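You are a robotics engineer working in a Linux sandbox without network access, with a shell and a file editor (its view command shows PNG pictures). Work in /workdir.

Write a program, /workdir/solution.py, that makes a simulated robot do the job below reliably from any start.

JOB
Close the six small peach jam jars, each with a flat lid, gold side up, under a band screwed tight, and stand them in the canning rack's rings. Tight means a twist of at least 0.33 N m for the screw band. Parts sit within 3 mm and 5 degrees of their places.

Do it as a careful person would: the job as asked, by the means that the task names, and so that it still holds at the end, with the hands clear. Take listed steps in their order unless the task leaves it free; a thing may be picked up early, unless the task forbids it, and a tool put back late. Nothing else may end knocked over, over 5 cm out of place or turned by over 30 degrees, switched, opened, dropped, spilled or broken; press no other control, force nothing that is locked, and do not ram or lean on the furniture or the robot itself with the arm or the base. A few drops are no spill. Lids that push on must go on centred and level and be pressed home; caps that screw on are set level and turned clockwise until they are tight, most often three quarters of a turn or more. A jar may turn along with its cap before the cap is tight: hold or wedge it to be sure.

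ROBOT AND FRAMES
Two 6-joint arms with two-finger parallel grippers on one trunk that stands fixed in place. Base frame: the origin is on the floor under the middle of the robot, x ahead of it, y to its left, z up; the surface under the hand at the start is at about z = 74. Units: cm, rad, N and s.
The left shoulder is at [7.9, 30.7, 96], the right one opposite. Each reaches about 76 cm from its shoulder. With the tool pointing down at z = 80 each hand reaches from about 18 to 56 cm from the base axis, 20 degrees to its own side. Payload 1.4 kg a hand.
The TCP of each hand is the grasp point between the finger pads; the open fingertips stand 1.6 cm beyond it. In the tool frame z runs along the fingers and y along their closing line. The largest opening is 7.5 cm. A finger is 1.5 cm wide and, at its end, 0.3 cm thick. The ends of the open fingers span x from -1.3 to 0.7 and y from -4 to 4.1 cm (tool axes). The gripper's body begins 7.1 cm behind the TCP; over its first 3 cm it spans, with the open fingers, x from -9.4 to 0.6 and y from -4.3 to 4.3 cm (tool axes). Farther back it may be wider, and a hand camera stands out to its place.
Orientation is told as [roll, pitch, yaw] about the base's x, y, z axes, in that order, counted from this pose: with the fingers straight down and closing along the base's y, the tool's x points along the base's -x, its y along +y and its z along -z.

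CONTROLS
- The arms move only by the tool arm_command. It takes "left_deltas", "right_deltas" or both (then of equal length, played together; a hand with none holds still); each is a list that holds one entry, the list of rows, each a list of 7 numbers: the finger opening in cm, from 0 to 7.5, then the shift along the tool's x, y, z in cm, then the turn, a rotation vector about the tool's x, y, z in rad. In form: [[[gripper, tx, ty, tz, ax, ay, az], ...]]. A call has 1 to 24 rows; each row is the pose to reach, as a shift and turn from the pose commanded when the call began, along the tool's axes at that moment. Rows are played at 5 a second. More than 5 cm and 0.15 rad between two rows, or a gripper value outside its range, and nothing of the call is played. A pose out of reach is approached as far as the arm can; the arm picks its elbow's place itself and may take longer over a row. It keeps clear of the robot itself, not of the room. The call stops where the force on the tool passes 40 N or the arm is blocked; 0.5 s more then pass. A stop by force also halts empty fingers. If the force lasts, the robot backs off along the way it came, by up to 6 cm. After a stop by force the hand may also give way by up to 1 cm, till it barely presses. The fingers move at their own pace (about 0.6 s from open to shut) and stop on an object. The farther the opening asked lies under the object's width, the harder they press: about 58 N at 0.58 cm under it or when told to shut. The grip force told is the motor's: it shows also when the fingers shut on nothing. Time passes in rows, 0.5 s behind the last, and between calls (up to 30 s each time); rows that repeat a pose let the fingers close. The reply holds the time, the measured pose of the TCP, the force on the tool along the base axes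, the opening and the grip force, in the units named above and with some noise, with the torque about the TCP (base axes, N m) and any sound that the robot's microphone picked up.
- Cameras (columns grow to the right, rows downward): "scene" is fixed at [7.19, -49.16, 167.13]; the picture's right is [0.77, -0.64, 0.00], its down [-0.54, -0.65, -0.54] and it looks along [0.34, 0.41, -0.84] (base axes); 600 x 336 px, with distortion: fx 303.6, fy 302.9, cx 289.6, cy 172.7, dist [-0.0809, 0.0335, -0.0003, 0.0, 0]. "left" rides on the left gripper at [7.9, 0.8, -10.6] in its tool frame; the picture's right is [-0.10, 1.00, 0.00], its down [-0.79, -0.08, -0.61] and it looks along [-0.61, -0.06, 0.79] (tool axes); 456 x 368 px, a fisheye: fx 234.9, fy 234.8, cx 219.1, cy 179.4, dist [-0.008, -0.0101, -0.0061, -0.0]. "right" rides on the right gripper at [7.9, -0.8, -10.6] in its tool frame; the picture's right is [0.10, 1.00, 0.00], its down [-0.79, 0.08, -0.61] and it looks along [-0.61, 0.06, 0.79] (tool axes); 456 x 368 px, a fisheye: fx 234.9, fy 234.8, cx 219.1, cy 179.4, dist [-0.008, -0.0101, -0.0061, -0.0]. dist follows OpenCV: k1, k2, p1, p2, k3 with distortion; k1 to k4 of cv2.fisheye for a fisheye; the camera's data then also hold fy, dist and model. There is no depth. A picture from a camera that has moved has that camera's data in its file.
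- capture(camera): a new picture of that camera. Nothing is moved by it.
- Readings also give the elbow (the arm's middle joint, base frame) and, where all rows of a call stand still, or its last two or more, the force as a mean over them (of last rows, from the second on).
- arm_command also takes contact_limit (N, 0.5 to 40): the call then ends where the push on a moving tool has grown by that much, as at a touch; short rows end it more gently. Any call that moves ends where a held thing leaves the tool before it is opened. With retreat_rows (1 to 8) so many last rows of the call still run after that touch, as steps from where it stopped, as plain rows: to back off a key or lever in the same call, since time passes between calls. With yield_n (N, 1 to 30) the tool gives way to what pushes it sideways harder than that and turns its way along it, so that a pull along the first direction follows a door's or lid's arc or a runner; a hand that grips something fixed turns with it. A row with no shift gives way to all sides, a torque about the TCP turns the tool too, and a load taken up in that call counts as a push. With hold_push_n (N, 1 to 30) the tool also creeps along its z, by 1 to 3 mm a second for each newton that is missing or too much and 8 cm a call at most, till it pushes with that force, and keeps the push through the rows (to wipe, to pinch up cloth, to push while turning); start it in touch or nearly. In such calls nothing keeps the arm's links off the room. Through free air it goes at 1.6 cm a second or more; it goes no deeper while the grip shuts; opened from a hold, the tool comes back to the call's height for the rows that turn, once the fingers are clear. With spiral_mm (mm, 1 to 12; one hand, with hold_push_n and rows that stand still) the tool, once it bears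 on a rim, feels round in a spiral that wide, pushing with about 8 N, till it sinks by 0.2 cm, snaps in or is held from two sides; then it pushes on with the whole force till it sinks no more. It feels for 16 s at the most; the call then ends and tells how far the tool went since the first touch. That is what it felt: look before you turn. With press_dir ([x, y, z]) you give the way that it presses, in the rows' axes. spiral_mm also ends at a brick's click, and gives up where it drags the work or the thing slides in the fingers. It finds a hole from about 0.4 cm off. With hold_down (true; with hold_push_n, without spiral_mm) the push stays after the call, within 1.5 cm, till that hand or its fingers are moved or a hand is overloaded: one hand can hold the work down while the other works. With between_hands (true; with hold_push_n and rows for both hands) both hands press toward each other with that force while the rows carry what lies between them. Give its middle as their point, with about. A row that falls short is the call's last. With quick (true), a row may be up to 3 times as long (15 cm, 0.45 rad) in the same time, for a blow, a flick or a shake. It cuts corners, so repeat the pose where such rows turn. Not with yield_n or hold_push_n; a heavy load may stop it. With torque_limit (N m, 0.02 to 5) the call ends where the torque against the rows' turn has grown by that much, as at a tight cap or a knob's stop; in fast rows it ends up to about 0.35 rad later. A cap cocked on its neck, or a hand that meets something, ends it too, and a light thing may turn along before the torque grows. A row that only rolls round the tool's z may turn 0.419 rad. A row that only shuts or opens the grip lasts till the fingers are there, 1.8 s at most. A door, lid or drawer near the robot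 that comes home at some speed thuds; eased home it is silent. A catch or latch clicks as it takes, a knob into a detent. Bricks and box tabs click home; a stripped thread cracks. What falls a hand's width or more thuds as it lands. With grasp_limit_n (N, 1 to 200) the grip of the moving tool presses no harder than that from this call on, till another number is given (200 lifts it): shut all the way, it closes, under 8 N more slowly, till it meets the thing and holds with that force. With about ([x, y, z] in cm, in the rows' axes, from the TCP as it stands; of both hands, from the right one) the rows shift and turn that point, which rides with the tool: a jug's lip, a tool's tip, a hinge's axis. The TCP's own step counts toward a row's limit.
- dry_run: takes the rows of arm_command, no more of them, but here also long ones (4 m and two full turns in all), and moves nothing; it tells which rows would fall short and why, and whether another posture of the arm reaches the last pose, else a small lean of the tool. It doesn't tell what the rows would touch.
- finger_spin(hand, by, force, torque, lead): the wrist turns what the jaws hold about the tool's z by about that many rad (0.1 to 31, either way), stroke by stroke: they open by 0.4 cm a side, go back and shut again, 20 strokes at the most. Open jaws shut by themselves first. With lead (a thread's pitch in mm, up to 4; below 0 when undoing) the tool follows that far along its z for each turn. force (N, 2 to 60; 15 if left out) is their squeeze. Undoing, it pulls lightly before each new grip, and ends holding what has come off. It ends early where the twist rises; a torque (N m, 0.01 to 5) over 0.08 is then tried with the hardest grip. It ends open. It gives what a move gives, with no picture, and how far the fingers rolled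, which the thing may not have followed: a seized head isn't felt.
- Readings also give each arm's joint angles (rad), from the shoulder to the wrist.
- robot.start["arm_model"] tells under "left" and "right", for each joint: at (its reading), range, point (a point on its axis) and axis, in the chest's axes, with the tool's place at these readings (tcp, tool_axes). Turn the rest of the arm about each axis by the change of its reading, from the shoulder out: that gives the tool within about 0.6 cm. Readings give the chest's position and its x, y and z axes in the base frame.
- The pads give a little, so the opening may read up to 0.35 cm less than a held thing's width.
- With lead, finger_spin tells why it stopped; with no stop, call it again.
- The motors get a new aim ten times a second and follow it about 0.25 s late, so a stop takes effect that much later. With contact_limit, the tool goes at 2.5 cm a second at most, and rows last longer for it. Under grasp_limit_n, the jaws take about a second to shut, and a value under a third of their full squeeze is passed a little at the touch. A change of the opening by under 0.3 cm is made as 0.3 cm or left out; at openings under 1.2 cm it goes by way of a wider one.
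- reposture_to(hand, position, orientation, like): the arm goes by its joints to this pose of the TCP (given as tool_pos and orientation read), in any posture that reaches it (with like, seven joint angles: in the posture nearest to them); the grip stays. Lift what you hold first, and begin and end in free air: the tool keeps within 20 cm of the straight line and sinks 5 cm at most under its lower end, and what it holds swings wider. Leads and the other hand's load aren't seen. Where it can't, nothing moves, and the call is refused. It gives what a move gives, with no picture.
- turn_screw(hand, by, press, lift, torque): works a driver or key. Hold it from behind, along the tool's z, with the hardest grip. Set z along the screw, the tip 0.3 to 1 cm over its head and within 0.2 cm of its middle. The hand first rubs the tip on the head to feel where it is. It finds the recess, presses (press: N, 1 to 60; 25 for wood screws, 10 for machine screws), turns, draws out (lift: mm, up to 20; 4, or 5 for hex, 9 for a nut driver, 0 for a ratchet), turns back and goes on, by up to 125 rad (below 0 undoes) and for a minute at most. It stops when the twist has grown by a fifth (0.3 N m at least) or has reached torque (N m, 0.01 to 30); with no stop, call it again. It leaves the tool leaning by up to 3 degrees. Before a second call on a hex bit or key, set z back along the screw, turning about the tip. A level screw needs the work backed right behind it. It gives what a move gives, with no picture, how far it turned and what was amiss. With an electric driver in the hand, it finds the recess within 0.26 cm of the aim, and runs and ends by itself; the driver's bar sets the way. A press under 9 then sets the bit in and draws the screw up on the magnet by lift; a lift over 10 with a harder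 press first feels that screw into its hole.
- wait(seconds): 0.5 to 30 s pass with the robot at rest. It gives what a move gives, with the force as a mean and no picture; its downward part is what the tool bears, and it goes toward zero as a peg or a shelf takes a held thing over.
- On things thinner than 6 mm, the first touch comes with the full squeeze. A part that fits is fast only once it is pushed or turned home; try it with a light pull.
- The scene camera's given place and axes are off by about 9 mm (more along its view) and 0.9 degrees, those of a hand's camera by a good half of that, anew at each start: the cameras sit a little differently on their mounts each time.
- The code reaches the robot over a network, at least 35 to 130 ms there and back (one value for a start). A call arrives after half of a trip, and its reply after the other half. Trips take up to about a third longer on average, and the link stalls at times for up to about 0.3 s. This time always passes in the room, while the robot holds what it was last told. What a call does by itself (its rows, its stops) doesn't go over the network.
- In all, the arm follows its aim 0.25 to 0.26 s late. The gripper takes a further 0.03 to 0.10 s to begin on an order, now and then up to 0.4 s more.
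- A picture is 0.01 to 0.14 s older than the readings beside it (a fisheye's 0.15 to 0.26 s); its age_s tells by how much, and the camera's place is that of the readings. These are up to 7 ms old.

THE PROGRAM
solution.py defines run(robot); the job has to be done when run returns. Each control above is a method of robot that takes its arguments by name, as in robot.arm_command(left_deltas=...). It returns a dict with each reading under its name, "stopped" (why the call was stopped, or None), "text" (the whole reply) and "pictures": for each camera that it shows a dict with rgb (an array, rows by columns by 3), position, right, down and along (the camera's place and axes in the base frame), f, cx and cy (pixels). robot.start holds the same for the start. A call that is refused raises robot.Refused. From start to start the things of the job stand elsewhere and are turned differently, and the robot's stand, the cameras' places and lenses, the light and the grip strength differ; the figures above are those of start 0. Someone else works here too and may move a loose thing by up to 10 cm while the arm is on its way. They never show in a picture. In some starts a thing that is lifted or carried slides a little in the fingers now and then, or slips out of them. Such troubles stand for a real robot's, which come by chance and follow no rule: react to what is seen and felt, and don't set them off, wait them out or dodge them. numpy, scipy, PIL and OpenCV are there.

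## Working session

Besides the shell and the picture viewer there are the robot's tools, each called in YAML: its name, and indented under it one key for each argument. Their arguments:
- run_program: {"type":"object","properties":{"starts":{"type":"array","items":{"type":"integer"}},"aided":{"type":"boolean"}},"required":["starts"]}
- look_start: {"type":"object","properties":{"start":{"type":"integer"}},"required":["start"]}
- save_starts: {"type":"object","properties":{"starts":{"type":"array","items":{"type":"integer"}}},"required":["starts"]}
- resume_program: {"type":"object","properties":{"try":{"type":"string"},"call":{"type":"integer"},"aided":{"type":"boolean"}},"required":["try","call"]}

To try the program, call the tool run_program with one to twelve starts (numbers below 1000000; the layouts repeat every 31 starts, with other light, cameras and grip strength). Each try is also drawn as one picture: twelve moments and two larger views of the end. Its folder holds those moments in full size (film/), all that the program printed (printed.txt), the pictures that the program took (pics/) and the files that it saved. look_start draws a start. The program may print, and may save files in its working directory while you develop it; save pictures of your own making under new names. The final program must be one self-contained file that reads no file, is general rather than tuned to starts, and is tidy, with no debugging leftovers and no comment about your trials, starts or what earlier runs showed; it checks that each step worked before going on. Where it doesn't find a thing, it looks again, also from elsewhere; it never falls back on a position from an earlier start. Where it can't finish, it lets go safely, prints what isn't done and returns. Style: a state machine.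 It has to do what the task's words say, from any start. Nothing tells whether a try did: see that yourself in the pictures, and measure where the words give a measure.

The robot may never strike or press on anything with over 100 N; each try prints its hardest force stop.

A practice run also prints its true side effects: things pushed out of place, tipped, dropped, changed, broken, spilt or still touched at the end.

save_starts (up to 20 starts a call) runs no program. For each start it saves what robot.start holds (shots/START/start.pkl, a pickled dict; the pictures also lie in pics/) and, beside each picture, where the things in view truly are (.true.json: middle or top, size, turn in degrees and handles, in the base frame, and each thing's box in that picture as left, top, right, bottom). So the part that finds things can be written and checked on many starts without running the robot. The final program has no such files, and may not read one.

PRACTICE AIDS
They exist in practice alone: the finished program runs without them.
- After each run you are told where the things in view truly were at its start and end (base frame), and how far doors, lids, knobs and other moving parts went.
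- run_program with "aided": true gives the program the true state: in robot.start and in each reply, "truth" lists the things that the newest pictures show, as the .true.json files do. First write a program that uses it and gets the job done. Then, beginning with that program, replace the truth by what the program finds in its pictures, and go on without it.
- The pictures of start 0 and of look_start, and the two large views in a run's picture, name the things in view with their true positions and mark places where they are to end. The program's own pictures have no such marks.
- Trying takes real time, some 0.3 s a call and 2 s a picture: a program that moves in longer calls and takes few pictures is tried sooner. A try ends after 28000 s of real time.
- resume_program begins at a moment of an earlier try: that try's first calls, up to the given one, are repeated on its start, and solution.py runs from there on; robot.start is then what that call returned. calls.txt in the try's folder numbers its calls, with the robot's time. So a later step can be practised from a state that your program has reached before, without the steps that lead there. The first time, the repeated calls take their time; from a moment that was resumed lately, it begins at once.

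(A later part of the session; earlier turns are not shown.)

View /workdir/tmp/a.png

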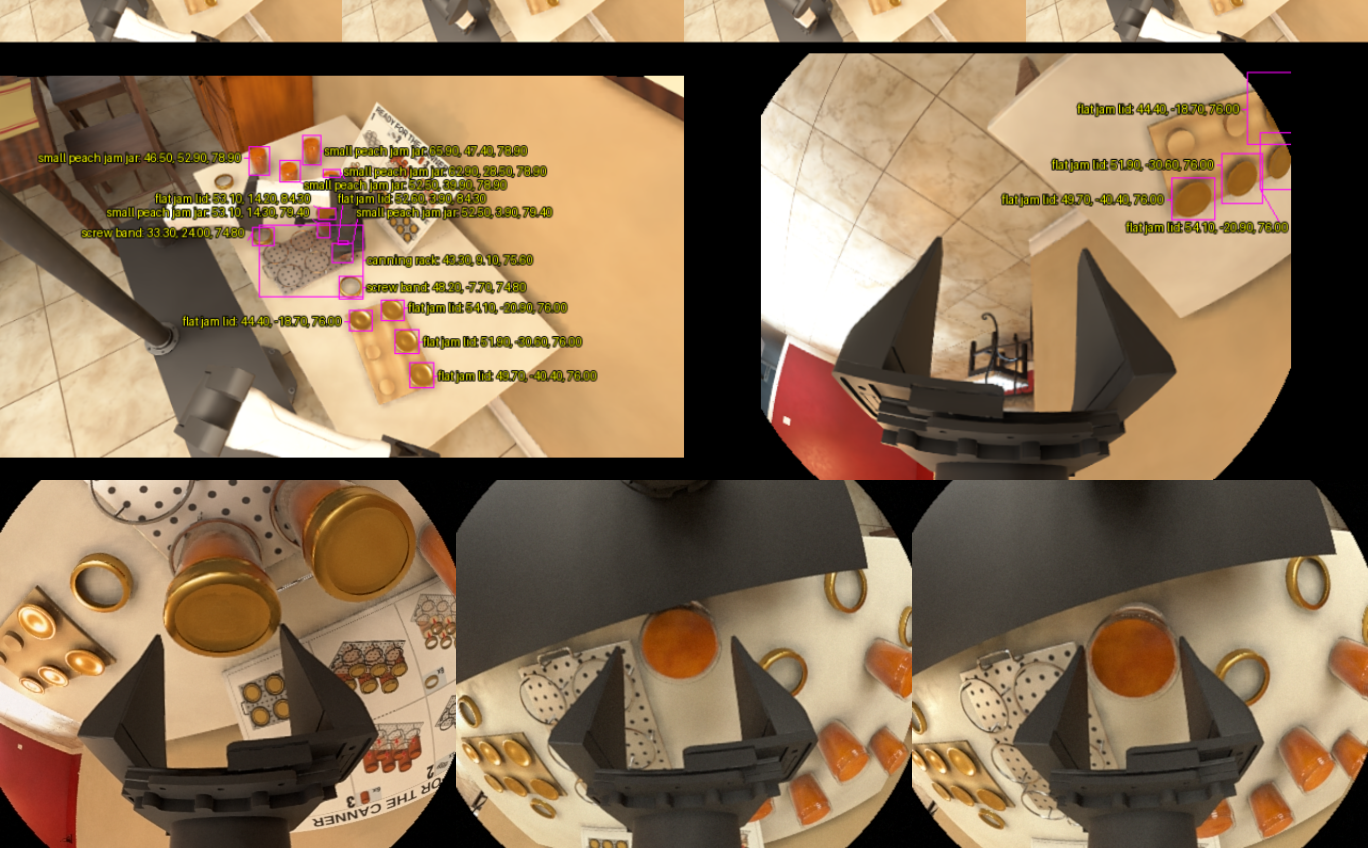

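```bash
cd /workdir; wc -l src/*; ls runs | tail -30; cat tmp/tr.sh
```

```text
  196 src/a_geometry.py
  274 src/b_vision.py
  274 src/c_arm.py
  180 src/d_things.py
  368 src/e_plan.py
  109 src/f_survey.py
  331 src/g_skills.py
   97 src/h_choose.py
  228 src/i_job.py
 2057 total
022_start4
022_start7
023_start3
024_start0
024_start14
024_start2
024_start3
025_start14
025_start2
025_start3
025_start7
026_start14
027_start11
027_start13
027_start14
027_start18
027_start2
027_start3
027_start5
027_start7
028_start10
028_start11
028_start13
028_start14
028_start18
028_start3
028_start4
028_start6
028_start7
028_start8
#!/bin/bash
# tr.sh run from to [grep-v pattern]
awk -v a=${2:-0} -v b=${3:-99999} '{n=$1+0; if($1 ~ /^[0-9]+$/) k=n} k>=a && k<=b' /workdir/runs/$1/trace.txt | grep -Ev "${4:-^$}" | sed -E 's/  +/ /g; s/\[ /[/g; s/ \]/]/g; s/true-est /T/; s/([ \[-])0\./\1./g; s/\/1\.00//; s/ t0$//; s/(\.[0-9]{2})[0-9]+/\1/g' | cut -c1-150
```

```bash
cd /workdir; cat src/g_skills.py
```

```text
# ---------------------------------------------------------------- handling the things

TWIST = 0.56            # N m as the wrists read it, which leaves a margin for their friction
VICE_LEAN, VICE_TIP = np.pi / 2, 1.3


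def held_pose(arm):
    return arm.pose @ arm.hold.in_tool


def locate(scene, arm, thing, axes=(), distance=20.0):
    """Measure a thing's place from close by, from several sides if need be; returns the picture that told."""
    cameras = []
    for view in scene.viewpoints(arm, thing, distance, axes):
        camera = apply(view, arm.mount[:3, 3])
        if any(np.linalg.norm(camera - other) < 7.0 for other in cameras) or not try_to_go(scene, arm, view):
            continue
        picture = arm.look()
        fit = fit_shape(picture, thing.kind.shape, upright(scene.standing(thing.place)), reach=12.0, height=0.15)
        painted = paint_share(picture, thing.kind, fit.place) or 0.0
        if fit.support > 0.6 and fit.seen > 0.6 and painted > 0.4 and gap(fit.place, thing.place) < 1.5:
            thing.place = fit.place
            return picture
        cameras.append(camera)
        if len(cameras) == 3:
            break
    raise Setback(f"the {thing.kind.name} is not where it was")


def last_look(picture, thing):
    """Make sure from just above that the thing is still in its place; returns that place as it now appears."""
    fit = fit_shape(picture, thing.kind.shape, upright(thing.place), reach=12.0, height=0.2)
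    if fit.support > 0.55 and gap(fit.place, thing.place) < 0.9:
        return fit.place
    place = find_jam(picture, thing.place) if thing.kind in JARS else fit.place if fit.support > 0.4 else None
    if place is None or gap(place, thing.place) > 0.8:
        raise Setback(f"the {thing.kind.name} has moved")
    return place


def check_hold(arm, picture):
    """Measure how a held lid or band sits in the fingers, in which it may have slid or tipped."""
    hold, shape = arm.hold, arm.hold.thing.kind.shape
    expected = picture.tool @ hold.in_tool
    fit = fit_shape(picture, shape, expected, reach=10.0, height=0.12)
    if fit.support < 0.6:
        starts = (raised(turned(expected, rot(tip * picture.tool[:3, 1])), slide)
                  for slide, tip in product((0.0, -0.3, -0.6), (0.0, -0.1, 0.1, -0.2, 0.2)))
        slid = max((fit_shape(picture, shape, start, 12.0, 0.2, 0.05) for start in starts), key=lambda fit: fit.support)
        fit = slid if slid.support > fit.support + 0.12 else fit
    if fit.support < 0.4:
        raise Setback(f"the {hold.thing.kind.name} does not sit well in the fingers")
    hold.in_tool = inverse(picture.tool) @ fit.pose


def check_width(arm, kind):
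    if abs(arm.width - (2 * kind.radius - 0.2)) > 0.4:
        raise Setback(f"the {arm.name} hand does not hold the {kind.name}")


def reach_round(arm, goal, lead, kind):
    """Lower the open hand in front of a thing and draw it back round it; tells whether the way was free."""
    brink = raised(shifted(goal, lead), kind.height - kind.tip + 0.4)
    arm.move(brink, 0.6)
    arm.settle(brink, [0.4, 0.08, 0.3])
    free = arm.descend(raised(brink, -1.0) if lead.any() else goal, 1.4)
    if free:
        arm.settle(goal, [0.2, 0.15, 0.12], tries=5)
    return not arm.touches or arm.pose[2, 3] < goal[2, 3] + 0.25


def grasp(scene, arm, hold, swing):
    """Come down on a thing and grip it where it stands."""
    thing, kind = hold.thing, hold.thing.kind
    locate(scene, arm, thing, axes=[hold.pose(arm, thing.place, swing)[:3, :3]])
    lead = scene.lead(arm, hold, swing)
    hover = shifted(hold.pose(arm, thing.place, swing), lead + kind.hover * Z)
    go(scene, arm, hover)
    for _ in range(3):
        arm.settle(hover, [0.3, 0.15, 0.3])
        thing.place = last_look(arm.look(), thing)
        if reach_round(arm, hold.pose(arm, thing.place, swing), lead, kind):
            break
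        arm.relax()
        arm.move(raised(arm.pose, hover[2, 3] - arm.pose[2, 3]))
    else:
        raise Setback(f"the {arm.name} hand has met something")
    arm.grip(0.0, kind.squeeze)
    check_width(arm, kind)
    hold.in_tool[:3, 3] = apply(inverse(arm.pose), thing.place) * [1, 0, 1]
    hold.origin = thing.place, swing
    arm.hold = hold


def lift(scene, arm):
    hold = arm.hold
    arm.move(scene.lifted(arm, hold, *hold.origin), load=hold.thing.kind.weight)
    check_width(arm, hold.thing.kind)


def take(scene, arm, hold, swing):
    grasp(scene, arm, hold, swing)
    lift(scene, arm)
    if hold.thing.kind not in JARS:
        check_hold(arm, arm.look())


def let_go(arm, height):
    arm.grip(OPEN)
    arm.hold = None
    arm.move(raised(arm.pose, height), load=0.0)


def lower(arm, place, swing, within):
    """Stand the held thing this near its place, let that bear the weight only then, and withdraw."""
    hold, kind = arm.hold, arm.hold.thing.kind
    goal = hold.pose(arm, place, swing)
    for attempt in range(4):
        if attempt:
            arm.move(raised(goal, 0.9), load=kind.weight)
        if arm.descend(raised(goal, 0.6), 1.0):
            arm.settle(raised(goal, 0.6), [within, 0.7 * within, 0.25])
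            arm.descend(goal, 0.35)
        if arm.pose[2, 3] - goal[2, 3] > 1.5:
            raise Setback(f"something is in the way of the {kind.name}")
        arm.play([raised(arm.pose, -0.1)] * 6, load=0.0)
        if gap(held_pose(arm)[:3, 3], place) < within:
            break
    hold.thing.place, hold.thing.off = np.r_[held_pose(arm)[:2, 3], place[2]], None
    let_go(arm, kind.hover)


def set_down(scene, arm, place, swing):
    hold = arm.hold
    go(scene, arm, scene.lifted(arm, hold, place, swing))
    check_width(arm, hold.thing.kind)
    if scene.ring_at(place) is None:
        return lower(arm, place, swing, 0.5)
    picture = arm.look()
    if is_astray(scene.rack, rack_holes(picture)):
        raise Setback("the rack has moved")
    shift = rack_shift(picture, scene.rack, place)
    place = place if shift is None else place + shift
    arm.settle(raised(hold.pose(arm, place, swing), scene.lift(place) - 0.6), [0.12, 0.12, 0.3])
    lower(arm, place, swing, 0.1)


def nudge(scene, arm, hold, swing, shift):
    """Move a thing a little way where it stands."""
    grasp(scene, arm, hold, swing)
    place = hold.thing.place + shift
    arm.move(raised(hold.pose(arm, place, swing), 1.0), speed=0.5, load=hold.thing.kind.weight)
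    lower(arm, place, swing, 0.1)


def measure_in_ring(scene, arm, jar):
    """How far a jar stands off its ring's middle, measured against the holes round it."""
    picture = locate(scene, arm, jar, distance=25.0)
    ring = scene.ring_at(jar.place)
    if ring is None:
        raise Setback("the jar does not stand in a ring")
    shift = rack_shift(picture, scene.rack, ring)
    return (jar.place - ring - (0.0 if shift is None else shift)) * [1, 1, 0]


def hover_over(scene, arm, jar, height, swing):
    """Bring the held lid or band exactly over a jar, with its foot this high over the jar's."""
    hold = arm.hold
    check_hold(arm, locate(scene, arm, jar, axes=[hold.pose(arm, jar.place, swing)[:3, :3]]))
    go(scene, arm, hold.pose(arm, jar.place + (height + 1.0) * Z, swing))
    arm.settle(hold.pose(arm, jar.place + height * Z, swing), [0.08, 0.05, 0.15], tries=6)


def press_down(arm):
    """Press with the held thing where it is; returns the height that its foot comes to."""
    arm.play([arm.pose] * 3, push=np.array([0.5, 1.0, 1.0]) * PRESS)
    return held_pose(arm)[2, 3]


def lay_lid(scene, arm, jar, swing):
    """Lay the held lid on the jar, without the fingertips bearing on its rim."""
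    hold = arm.hold
    hover_over(scene, arm, jar, LID_SEAT + 1.0, swing)
    seen = find_jam(arm.look(), jar.place)
    if seen is not None and gap(seen, jar.place) > 0.7:
        raise Setback("the jar has moved")
    goal = hold.pose(arm, jar.place + (LID_SEAT + 0.3) * Z, swing)
    arm.descend(goal, 0.4)
    arm.settle(goal, [0.1, 0.1, 0.12], tries=3)
    hold.thing.place = jar.place + LID_SEAT * Z
    jar.kind = LIDDED_JAR
    let_go(arm, 3.0)


def centre_lid(scene, arm, lid, jar):
    """A lid settles in the middle of the rim; one that has stayed on its edge is moved there.

    The fingers take it across the way it is off, where it stands out over the jar's neck on both sides."""
    for _ in range(4):
        locate(scene, arm, lid)
        shift, hold = (jar.place - lid.place) * [1, 1, 0], Hold(lid, 0.0)
        along = np.arctan2(shift[1], shift[0]) - arm.chain.heading_to(lid.place)
        swings = scene.swings(arm, hold, lid.place)
        if np.linalg.norm(shift) < 0.25 or not swings:
            break
        nudge(scene, arm, hold, min(swings, key=lambda swing: abs(np.sin(swing - along)) + 0.05 * abs(swing)), shift)
    jar.place[:2] = lid.place[:2]


def seat_band(scene, arm, jar, swing):
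    """Set the held band level over the lid, down on the jar's thread."""
    hold = arm.hold
    for _ in range(3):
        hover_over(scene, arm, jar, LIDDED_JAR.height + 0.4, swing)
        arm.descend(hold.pose(arm, jar.place + THREAD_START * Z, swing), 0.4)
        if abs(press_down(arm) - jar.place[2] - THREAD_START) < 0.35:
            return
        arm.relax()
        arm.move(raised(arm.pose, 2.5))
    raise Setback("the band does not go over the lid")


def along_thread(arm, start, swings):
    """The poses that turn the held band through these swings, about its own axis and down its thread."""
    return raised(arm.hold.pose(arm, start, swings), (swings - swings[0]) * THREAD_PITCH / (2 * np.pi))


def turn_band(arm, stroke):
    """Turn the held band on to the thread of the standing jar, which is pressed on the table meanwhile."""
    swings = np.linspace(stroke[0], stroke[-1], int((stroke[0] - stroke[-1]) / 0.12) + 2)
    poses = along_thread(arm, held_pose(arm)[:3, 3], swings)
    arm.play([*poses[1:], poses[-1]], push=PRESS, twist=0.05)
    arm.relax()


def vice_poses(arm, jar, place, swing):
    """The poses by which a level hand comes to a jar in the air: its entry, its halt and its grip."""
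    grip = Hold(jar, VICE_LEAN, VICE_TIP).pose(arm, place, swing)
    back = -grip[..., :3, 2]
    entry = shifted(Hold(jar, VICE_LEAN - 0.25, VICE_TIP).pose(arm, place, swing), 15.0 * back + 2.0 * Z)
    return np.stack([entry, shifted(grip, 5.5 * back), grip], axis=-3)


def plan_meeting(scene, turner, holder, jar):
    """Where one hand can hold the jar by its band in the air and the other by its body."""
    places = np.array(list(product(np.arange(22.0, 49.0, 2.0), np.arange(-46.0, -6.0, 2.0), TABLE + np.array([12, 14, 16.5]))))
    swings = np.array([0.0, 0.15, -0.15, 0.3, -0.3])
    costs = (gap(places, jar.place) / 4 + np.abs(holder.chain.distance_to(places) - 62) + 2 * places[:, 2]
             + np.abs(turner.chain.distance_to(places) - 28) + 3 * np.maximum(scene.front - places[:, 0], 0))
    for place in places[np.argsort(costs)]:
        good = scene.allows(holder, vice_poses(holder, jar, place, swings), jar, margin=1.0)
        stroke = scene.stroke(turner, turner.hold, place, jar) if good.any() else []
        if len(stroke) >= 16:
            return place, swings[good][0], stroke
    raise Setback("the hands find no place to meet")


def grip_jar_body(holder, jar, place, swing):
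    """Close the level hand, from its halt, round the jar that the other hand holds out."""
    holder.settle(vice_poses(holder, jar, place, swing)[1], [0.25, 0.12, 0.3])
    place = find_jam(holder.look(), place)
    if place is None:
        raise Setback("the jar does not hang from its band")
    _, halt, grip = vice_poses(holder, jar, place, swing)
    holder.settle(halt, [0.25, 0.08, 0.3])
    for share in (0.35, 0.7, 1.0):
        holder.move(between(halt, grip, share), 0.8)
        if holder.touches:
            raise Setback(f"the {holder.name} hand has met something")
    holder.settle(grip, [0.2, 0.15, 0.2])
    holder.grip(0.0)
    check_width(holder, OPEN_JAR)


def twist_band(turner, holder, stroke):
    """Turn the band on the held jar till it is tight or the stroke ends; tells whether it is tight."""
    poses = along_thread(turner, held_pose(turner)[:3, 3], np.arange(stroke[0], stroke[-1] - 0.05, -0.03))
    if not turner.play(poses[2:-6:2], torque_limit=0.25):
        return False
    tight = False
    for pose in poses[np.argmin(np.linalg.norm(poses[:, :3, :3] - turner.pose[:3, :3], axis=(1, 2))) + 1:]:
        turner.play([pose] * 3, push=0.0)
        tight = (turner.reading("wrist_torque")[2] - holder.reading("wrist_torque")[2]) / 2 > TWIST
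        if tight:
            break
    turner.relax()
    return tight


def tighten(scene, turner, holder):
    """Screw the band tight in the air: one hand turns it while the other holds the jar."""
    jar = turner.hold.thing
    place, swing, stroke = plan_meeting(scene, turner, holder, jar)
    entry, halt, _ = vice_poses(holder, jar, place, swing)
    start = turner.hold.pose(turner, place, stroke[0])
    for _ in range(4):
        go(scene, turner, start)
        turner.settle(start, 0.15)
        if is_home(holder):
            with scene.keeping_out(place, 11.0, TABLE + 60):
                go(scene, holder, entry)
        holder.move(halt, speed=2.0)
        try:
            grip_jar_body(holder, jar, place, swing)
            if twist_band(turner, holder, stroke):
                jar.kind = CLOSED_JAR
        finally:
            holder.grip(OPEN)
            holder.move(halt)
            holder.move(entry, speed=2.0)
        if jar.kind is CLOSED_JAR:
            break
    with scene.keeping_out(place, 11.0, TABLE + 60):
        go_home(scene, holder)
    if jar.kind is not CLOSED_JAR:
        raise Setback("the band does not get tight")


def put_back(scene, arm, skip=0):
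    """Set the held thing down where it was taken, or else on a free spot near there."""
    hold, (origin, _) = arm.hold, arm.hold.origin
    if hold.thing.kind not in JARS:
        hold.in_tool = Hold(hold.thing, hold.lean).in_tool      # the table levels it if it has tipped
    places, spare = scene.spots(hold.thing)
    for place in [origin, *best_apart(places, gap(places, origin) - 2 * np.minimum(spare, 4.0), 40)][skip:]:
        for swing in scene.swings(arm, hold, place)[:3]:
            if scene.route(arm, arm.pose, scene.lifted(arm, hold, place, swing), hold) is not None:
                return set_down(scene, arm, place, swing)
    raise Setback(f"there is no place for the {hold.thing.kind.name}")
```

```bash
cd /workdir; cat src/h_choose.py src/i_job.py
```

```text
# ---------------------------------------------------------------- choosing the next move

class Planner:
    """Finds moves for the two arms. The right hand turns the bands, pointing straight down."""

    def __init__(self, scene, left, right):
        self.scene, self.left, self.right = scene, left, right

    def nearer_first(self, place):
        return sorted((self.left, self.right), key=lambda arm: arm.chain.distance_to(place))

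    def by_ease(self, kind):
        return sorted(self.scene.of(kind), key=lambda thing: (thing.troubles, self.right.chain.distance_to(thing.place)))

    def work_stroke(self, jar):
        """The swings through which a band can be turned on the jar where it stands; none if they are too few."""
        if self.scene.ring_at(jar.place) is not None or self.right.chain.distance_to(jar.place) > 44:
            return []
        hold = Hold(Thing(SCREW_BAND, jar.place), 0.0)
        stroke = self.scene.stroke(self.right, hold, jar.place + THREAD_END * Z, jar, height=3.5, push=PRESS)
        return stroke if len(stroke) >= 14 else []

    def band_onto(self, jar, bands=None):
        """A move of a band on to the jar with the grip that can go on to turn it, or None."""
        stroke = self.work_stroke(jar)
        for band in bands or self.by_ease(SCREW_BAND):
            hold = Hold(band, 0.0)
            for pick in self.scene.swings(self.right, hold, band.place, BENDS[0])[band.troubles:band.troubles + 3]:
                move = Move(self.right, hold, pick, jar.place + THREAD_START * Z, stroke[0])
                if self.scene.has_route(move):
                    return move
        return None

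    def band_anyhow(self, jar):
        return self.band_onto(jar) or self.first_move(self.by_ease(SCREW_BAND), jar.place + THREAD_START * Z)

    def lid_onto(self, jar):
        return self.first_move(self.by_ease(FLAT_LID), jar.place + LID_SEAT * Z)

    def first_move(self, things, place):
        for thing in things:
            for move in self.scene.moves(self.nearer_first(place), thing, [place]):
                return move
        return None

    def is_at_hand(self, thing):
        """Whether the right hand can take the thing in some way."""
        return any(self.scene.swings(self.right, Hold(thing, lean), thing.place) for lean in LEANS)

    def relay(self, thing, cost, usable, wise, count=20):
        """A move of the thing to the cheapest free spot at which it is usable and wise to have it, or None."""
        scene = self.scene

        def holds_at(place, test):
            with scene.supposing(thing, place):
                return test()

        places, spare = scene.spots(thing)
        costs = cost(places, self.left.chain.distance_to(places), self.right.chain.distance_to(places)) - np.minimum(spare, 7.0)
        spots = best_apart(places, np.where(gap(places, thing.place) > 2.5, costs, np.inf), count)
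        moves = scene.moves(self.nearer_first(thing.place), thing, (place for place in spots if holds_at(place, usable)))
        return next((move for move in moves if holds_at(move.place, wise)), None)

    def bring_jar(self, jar, foresight):
        """A move of the jar to where it can be closed; with foresight, only to where nothing then blocks the rest."""
        def cost(places, left, right):
            ease = 0.15 * np.abs(right - 30) + 0.3 * np.maximum(left - 52, 0)
            return np.where((right > 17) & (right < 43), ease, np.inf)

        def wise():
            lid = jar.kind is not OPEN_JAR or self.lid_onto(jar)
            band = jar.kind is BANDED_JAR or self.band_anyhow(jar)
            with self.scene.supposing(jar, jar.place, CLOSED_JAR):
                return lid and band and self.to_ring(jar)

        return self.relay(jar, cost, lambda: self.work_stroke(jar), wise if foresight else lambda: True)

    def bring_out(self, things, usable):
        """A move of an awkwardly placed thing into the open, to where it is usable, or None."""
        def cost(places, left, right):
            cramped = np.maximum(self.scene.ledge + 12 - places[:, 0], 0)
            return np.where(np.minimum(left, right) < 55, 0.2 * np.maximum(left, right) + cramped, np.inf)

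        moves = (self.relay(thing, cost, lambda: True, lambda: usable(thing), count=60) for thing in things)
        return next(filter(None, moves), None)

    def to_ring(self, jar):
        """A move of the jar into its ring or else a free one: the far ones first, since the hand comes in low."""
        scene = self.scene
        own = scene.ring_at(jar.place)
        free = [ring for ring in scene.rings if all(gap(ring, other.place) > 6.0 for other in scene.things if other is not jar)]
        for ring in [own] if own is not None else sorted(free, key=lambda ring: -ring[0] - 0.4 * gap(ring, jar.place)):
            for move in scene.moves(self.nearer_first(ring), jar, [ring]):
                return move
        return None


# ---------------------------------------------------------------- the job

PATIENCE = 25           # setbacks before the job is given up


class Job:
    """The state machine: each state is a method that does one step and returns the next state."""

    def __init__(self, robot):
        link = Link(robot)
        self.arms = self.left, self.right = [Arm(link, name) for name in ("left", "right")]
        self.scene = Scene()
        self.planner = Planner(self.scene, *self.arms)
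        self.calibrated = False
        self.jar = self.move = None     # what the present step is about
        self.involved = []
        self.surveyed = False           # nothing has been touched since the last survey
        self.setbacks = 0
        self.recoveries = 0             # tries at the present recovery

    def run(self):
        state = self.calibrate
        while state is not None:
            try:
                state = state()
            except Setback as setback:
                print(f"{state.__name__}: {setback}")
                self.setbacks += 1
                for thing in self.involved:
                    thing.troubles += 1
                self.involved = []
                state = self.recover if self.calibrated else self.calibrate
                if self.setbacks >= PATIENCE + 3:
                    state = self.give_up

    def calibrate(self):
        scene = self.scene
        with scene.keeping_out(*TABLE_SPACE):
            for arm in self.arms:
                go_home(scene, arm)
            scene.rack = calibrate_arms(scene, self.arms)
            scene.ledge = measure_ledge(scene, self.arms)
        self.calibrated = True
        return self.survey

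    def survey(self):
        """Look over the table; if something is missing, look again from other sides."""
        scene, known, pictures, sightings = self.scene, self.scene.things, [], []
        for arm in self.arms:
            go_home(scene, arm)
        for sweep in range(3):
            with scene.keeping_out(*TABLE_SPACE):
                fresh = [picture for arm in self.arms for picture in overview(scene, arm, sweep)]
            pictures += fresh
            sightings += [sighting for picture in fresh for sighting in sight_things(picture)]
            self.check_rack(pictures)
            if scene.update(known, find_things(pictures, sightings)):
                break
        self.surveyed = True
        return self.decide

    def check_rack(self, pictures):
        views = [holes for holes in map(rack_holes, pictures) if len(holes)]
        if views and np.mean([is_astray(self.scene.rack, holes) for holes in views]) > 0.6:
            rack = find_rack(views)
            if rack is not None:
                self.scene.rack = rack

    def decide(self):
        """Choose the next step: the jar that is furthest on comes first."""
        jars = [jar for jar in self.scene.of(*JARS) if not (jar.kind is CLOSED_JAR and jar.centred)]
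        jars.sort(key=lambda jar: (jar.troubles // 4, -JARS.index(jar.kind), self.right.chain.distance_to(jar.place)))
        if not jars:
            return self.finish if self.surveyed else self.survey
        for foresight, self.jar in product((True, False), jars):
            for state, self.move in self.steps_for(self.jar, foresight):
                if self.move:
                    self.surveyed = False
                    return state
        return self.give_up if self.surveyed else self.survey

    def steps_for(self, jar, foresight):
        """The states that would bring a jar on, the best first, each with its move if one is found."""
        planner = self.planner
        if jar.kind is CLOSED_JAR and self.scene.ring_at(jar.place) is not None:
            yield self.check_in_ring if jar.off is None else self.centre_in_ring, planner.to_ring(jar)
        elif jar.kind is CLOSED_JAR:
            yield self.stand_in_rack, planner.to_ring(jar)
            yield self.shift, planner.bring_out([jar], planner.to_ring)
        elif not planner.work_stroke(jar):
            yield self.shift, planner.bring_jar(jar, foresight)
            if not foresight:
                yield self.shift, planner.bring_out([jar], lambda _: planner.bring_jar(jar, False))
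        elif jar.kind is OPEN_JAR:
            yield self.put_lid, planner.lid_onto(jar)
            yield self.shift, planner.bring_jar(jar, True)
        elif jar.kind is LIDDED_JAR:
            yield self.put_band, planner.band_onto(jar)
            bands = planner.by_ease(SCREW_BAND)
            yield self.shift, planner.bring_out(bands, lambda band: planner.band_onto(jar, [band]))
            if not any(map(planner.is_at_hand, bands)):
                yield self.shift, planner.bring_out(bands, planner.is_at_hand)
            yield self.put_band, planner.band_anyhow(jar)
            yield self.shift, planner.bring_out(bands, lambda _: planner.band_anyhow(jar))
        else:
            yield self.regrip_band, Move(self.right, Hold(jar, 0.0), planner.work_stroke(jar)[0], jar.place, 0.0)

    def begin(self, arm, *things):
        self.involved = list(things)
        for other in self.arms:
            if other is not arm:
                go_home(self.scene, other)

    def shift(self):
        """Move a thing to a better place on the table."""
        move = self.move
        self.begin(move.arm, move.hold.thing)
        take(self.scene, move.arm, move.hold, move.pick)
        set_down(self.scene, move.arm, move.place, move.drop)
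        return self.decide

    def put_lid(self):
        move = self.move
        self.begin(move.arm, move.hold.thing, self.jar)
        take(self.scene, move.arm, move.hold, move.pick)
        lay_lid(self.scene, move.arm, self.jar, move.drop)
        centre_lid(self.scene, move.arm, move.hold.thing, self.jar)
        self.scene.things.remove(move.hold.thing)
        return self.decide

    def put_band(self):
        move, jar = self.move, self.jar
        arm, hold = move.arm, move.hold
        self.begin(arm, hold.thing, jar)
        take(self.scene, arm, hold, move.pick)
        seat_band(self.scene, arm, jar, move.drop)
        self.scene.things.remove(hold.thing)
        jar.kind = BANDED_JAR
        if arm is self.right and hold.lean == 0.0 and [move.drop] == self.planner.work_stroke(jar)[:1]:
            hold.thing, hold.origin = jar, (jar.place, move.drop)
            hold.in_tool = hold.in_tool @ upright(-THREAD_START * Z)
            return self.start_thread
        arm.relax()
        let_go(arm, 3.0)
        return self.decide

    def regrip_band(self):
        move = self.move
        self.begin(move.arm, self.jar)
        grasp(self.scene, move.arm, move.hold, move.pick)
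        press_down(move.arm)
        return self.start_thread

    def start_thread(self):
        """Turn the band as far as one stroke goes, and lift the jar by it."""
        arm, hold = self.right, self.right.hold
        stroke = self.planner.work_stroke(self.jar) or [hold.origin[1]]
        turn_band(arm, [hold.origin[1], stroke[-1]])
        hold.in_tool = hold.in_tool @ upright((self.jar.place[2] - held_pose(arm)[2, 3]) * Z)
        hold.origin = held_pose(arm)[:3, 3], stroke[-1]
        lift(self.scene, arm)
        if arm.force[2] > 2.4:
            raise Setback("the band has not taken the jar's thread")
        return self.screw_tight

    def screw_tight(self):
        tighten(self.scene, self.right, self.left)
        put_back(self.scene, self.right)
        return self.decide

    def stand_in_rack(self):
        move = self.move
        self.begin(move.arm, self.jar)
        take(self.scene, move.arm, move.hold, move.pick)
        set_down(self.scene, move.arm, move.place, move.drop)
        return self.check_in_ring

    def centre_in_ring(self):
        move = self.move
        self.begin(move.arm, self.jar)
        nudge(self.scene, move.arm, move.hold, move.pick, -self.jar.off)
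        return self.check_in_ring

    def check_in_ring(self):
        self.begin(self.move.arm, self.jar)
        self.jar.off = measure_in_ring(self.scene, self.move.arm, self.jar)
        return self.decide

    def recover(self):
        self.recoveries += 1
        self.clear_hands()
        self.recoveries = 0
        return self.survey if self.setbacks < PATIENCE else self.give_up

    def clear_hands(self):
        """Put back what is held and take the hands away."""
        scene = self.scene
        for arm in self.arms:
            arm.relax()
            if arm.hold is not None and arm.width > 5.5 and held_pose(arm)[2, 3] > arm.hold.origin[0][2] + 0.8:
                if scene.room(apply(arm.pose, arm.hold.points), arm.hold.thing).min() < 1.0:
                    arm.move(raised(arm.pose, 2.0), load=arm.hold.thing.kind.weight)
                put_back(scene, arm, skip=self.recoveries - 1)
            elif not is_home(arm):
                let_go(arm, 0.0)
                while scene.room(apply(arm.pose, HAND)).min() < 1.5 and arm.pose[2, 3] < CLEAR - 3:
                    arm.move(raised(arm.pose, 2.0))
            go_home(scene, arm)

    def finish(self):
        if len(self.scene.of(*JARS)) < COUNT:
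            return self.give_up
        print("All six jars are closed tight and stand in the rack.")
        return None

    def give_up(self):
        for self.recoveries in (1, 2, 3):
            with suppress(Setback):
                self.clear_hands()
                break
        jars = self.scene.of(*JARS)
        print(f"Not done: {COUNT - sum(jar.kind is CLOSED_JAR for jar in jars)} of the jars are not closed tight, "
              f"{COUNT - sum(jar.centred for jar in jars)} do not stand in the rack.")
        return None


def run(robot):
    Job(robot).run()
```

```bash
cd /workdir; grep -n -i "setback\|state" runs/028_start7/trace.txt | head -70 | cut -c1-150
```

```text
271:calls 926 setbacks 5 cpu 34
```

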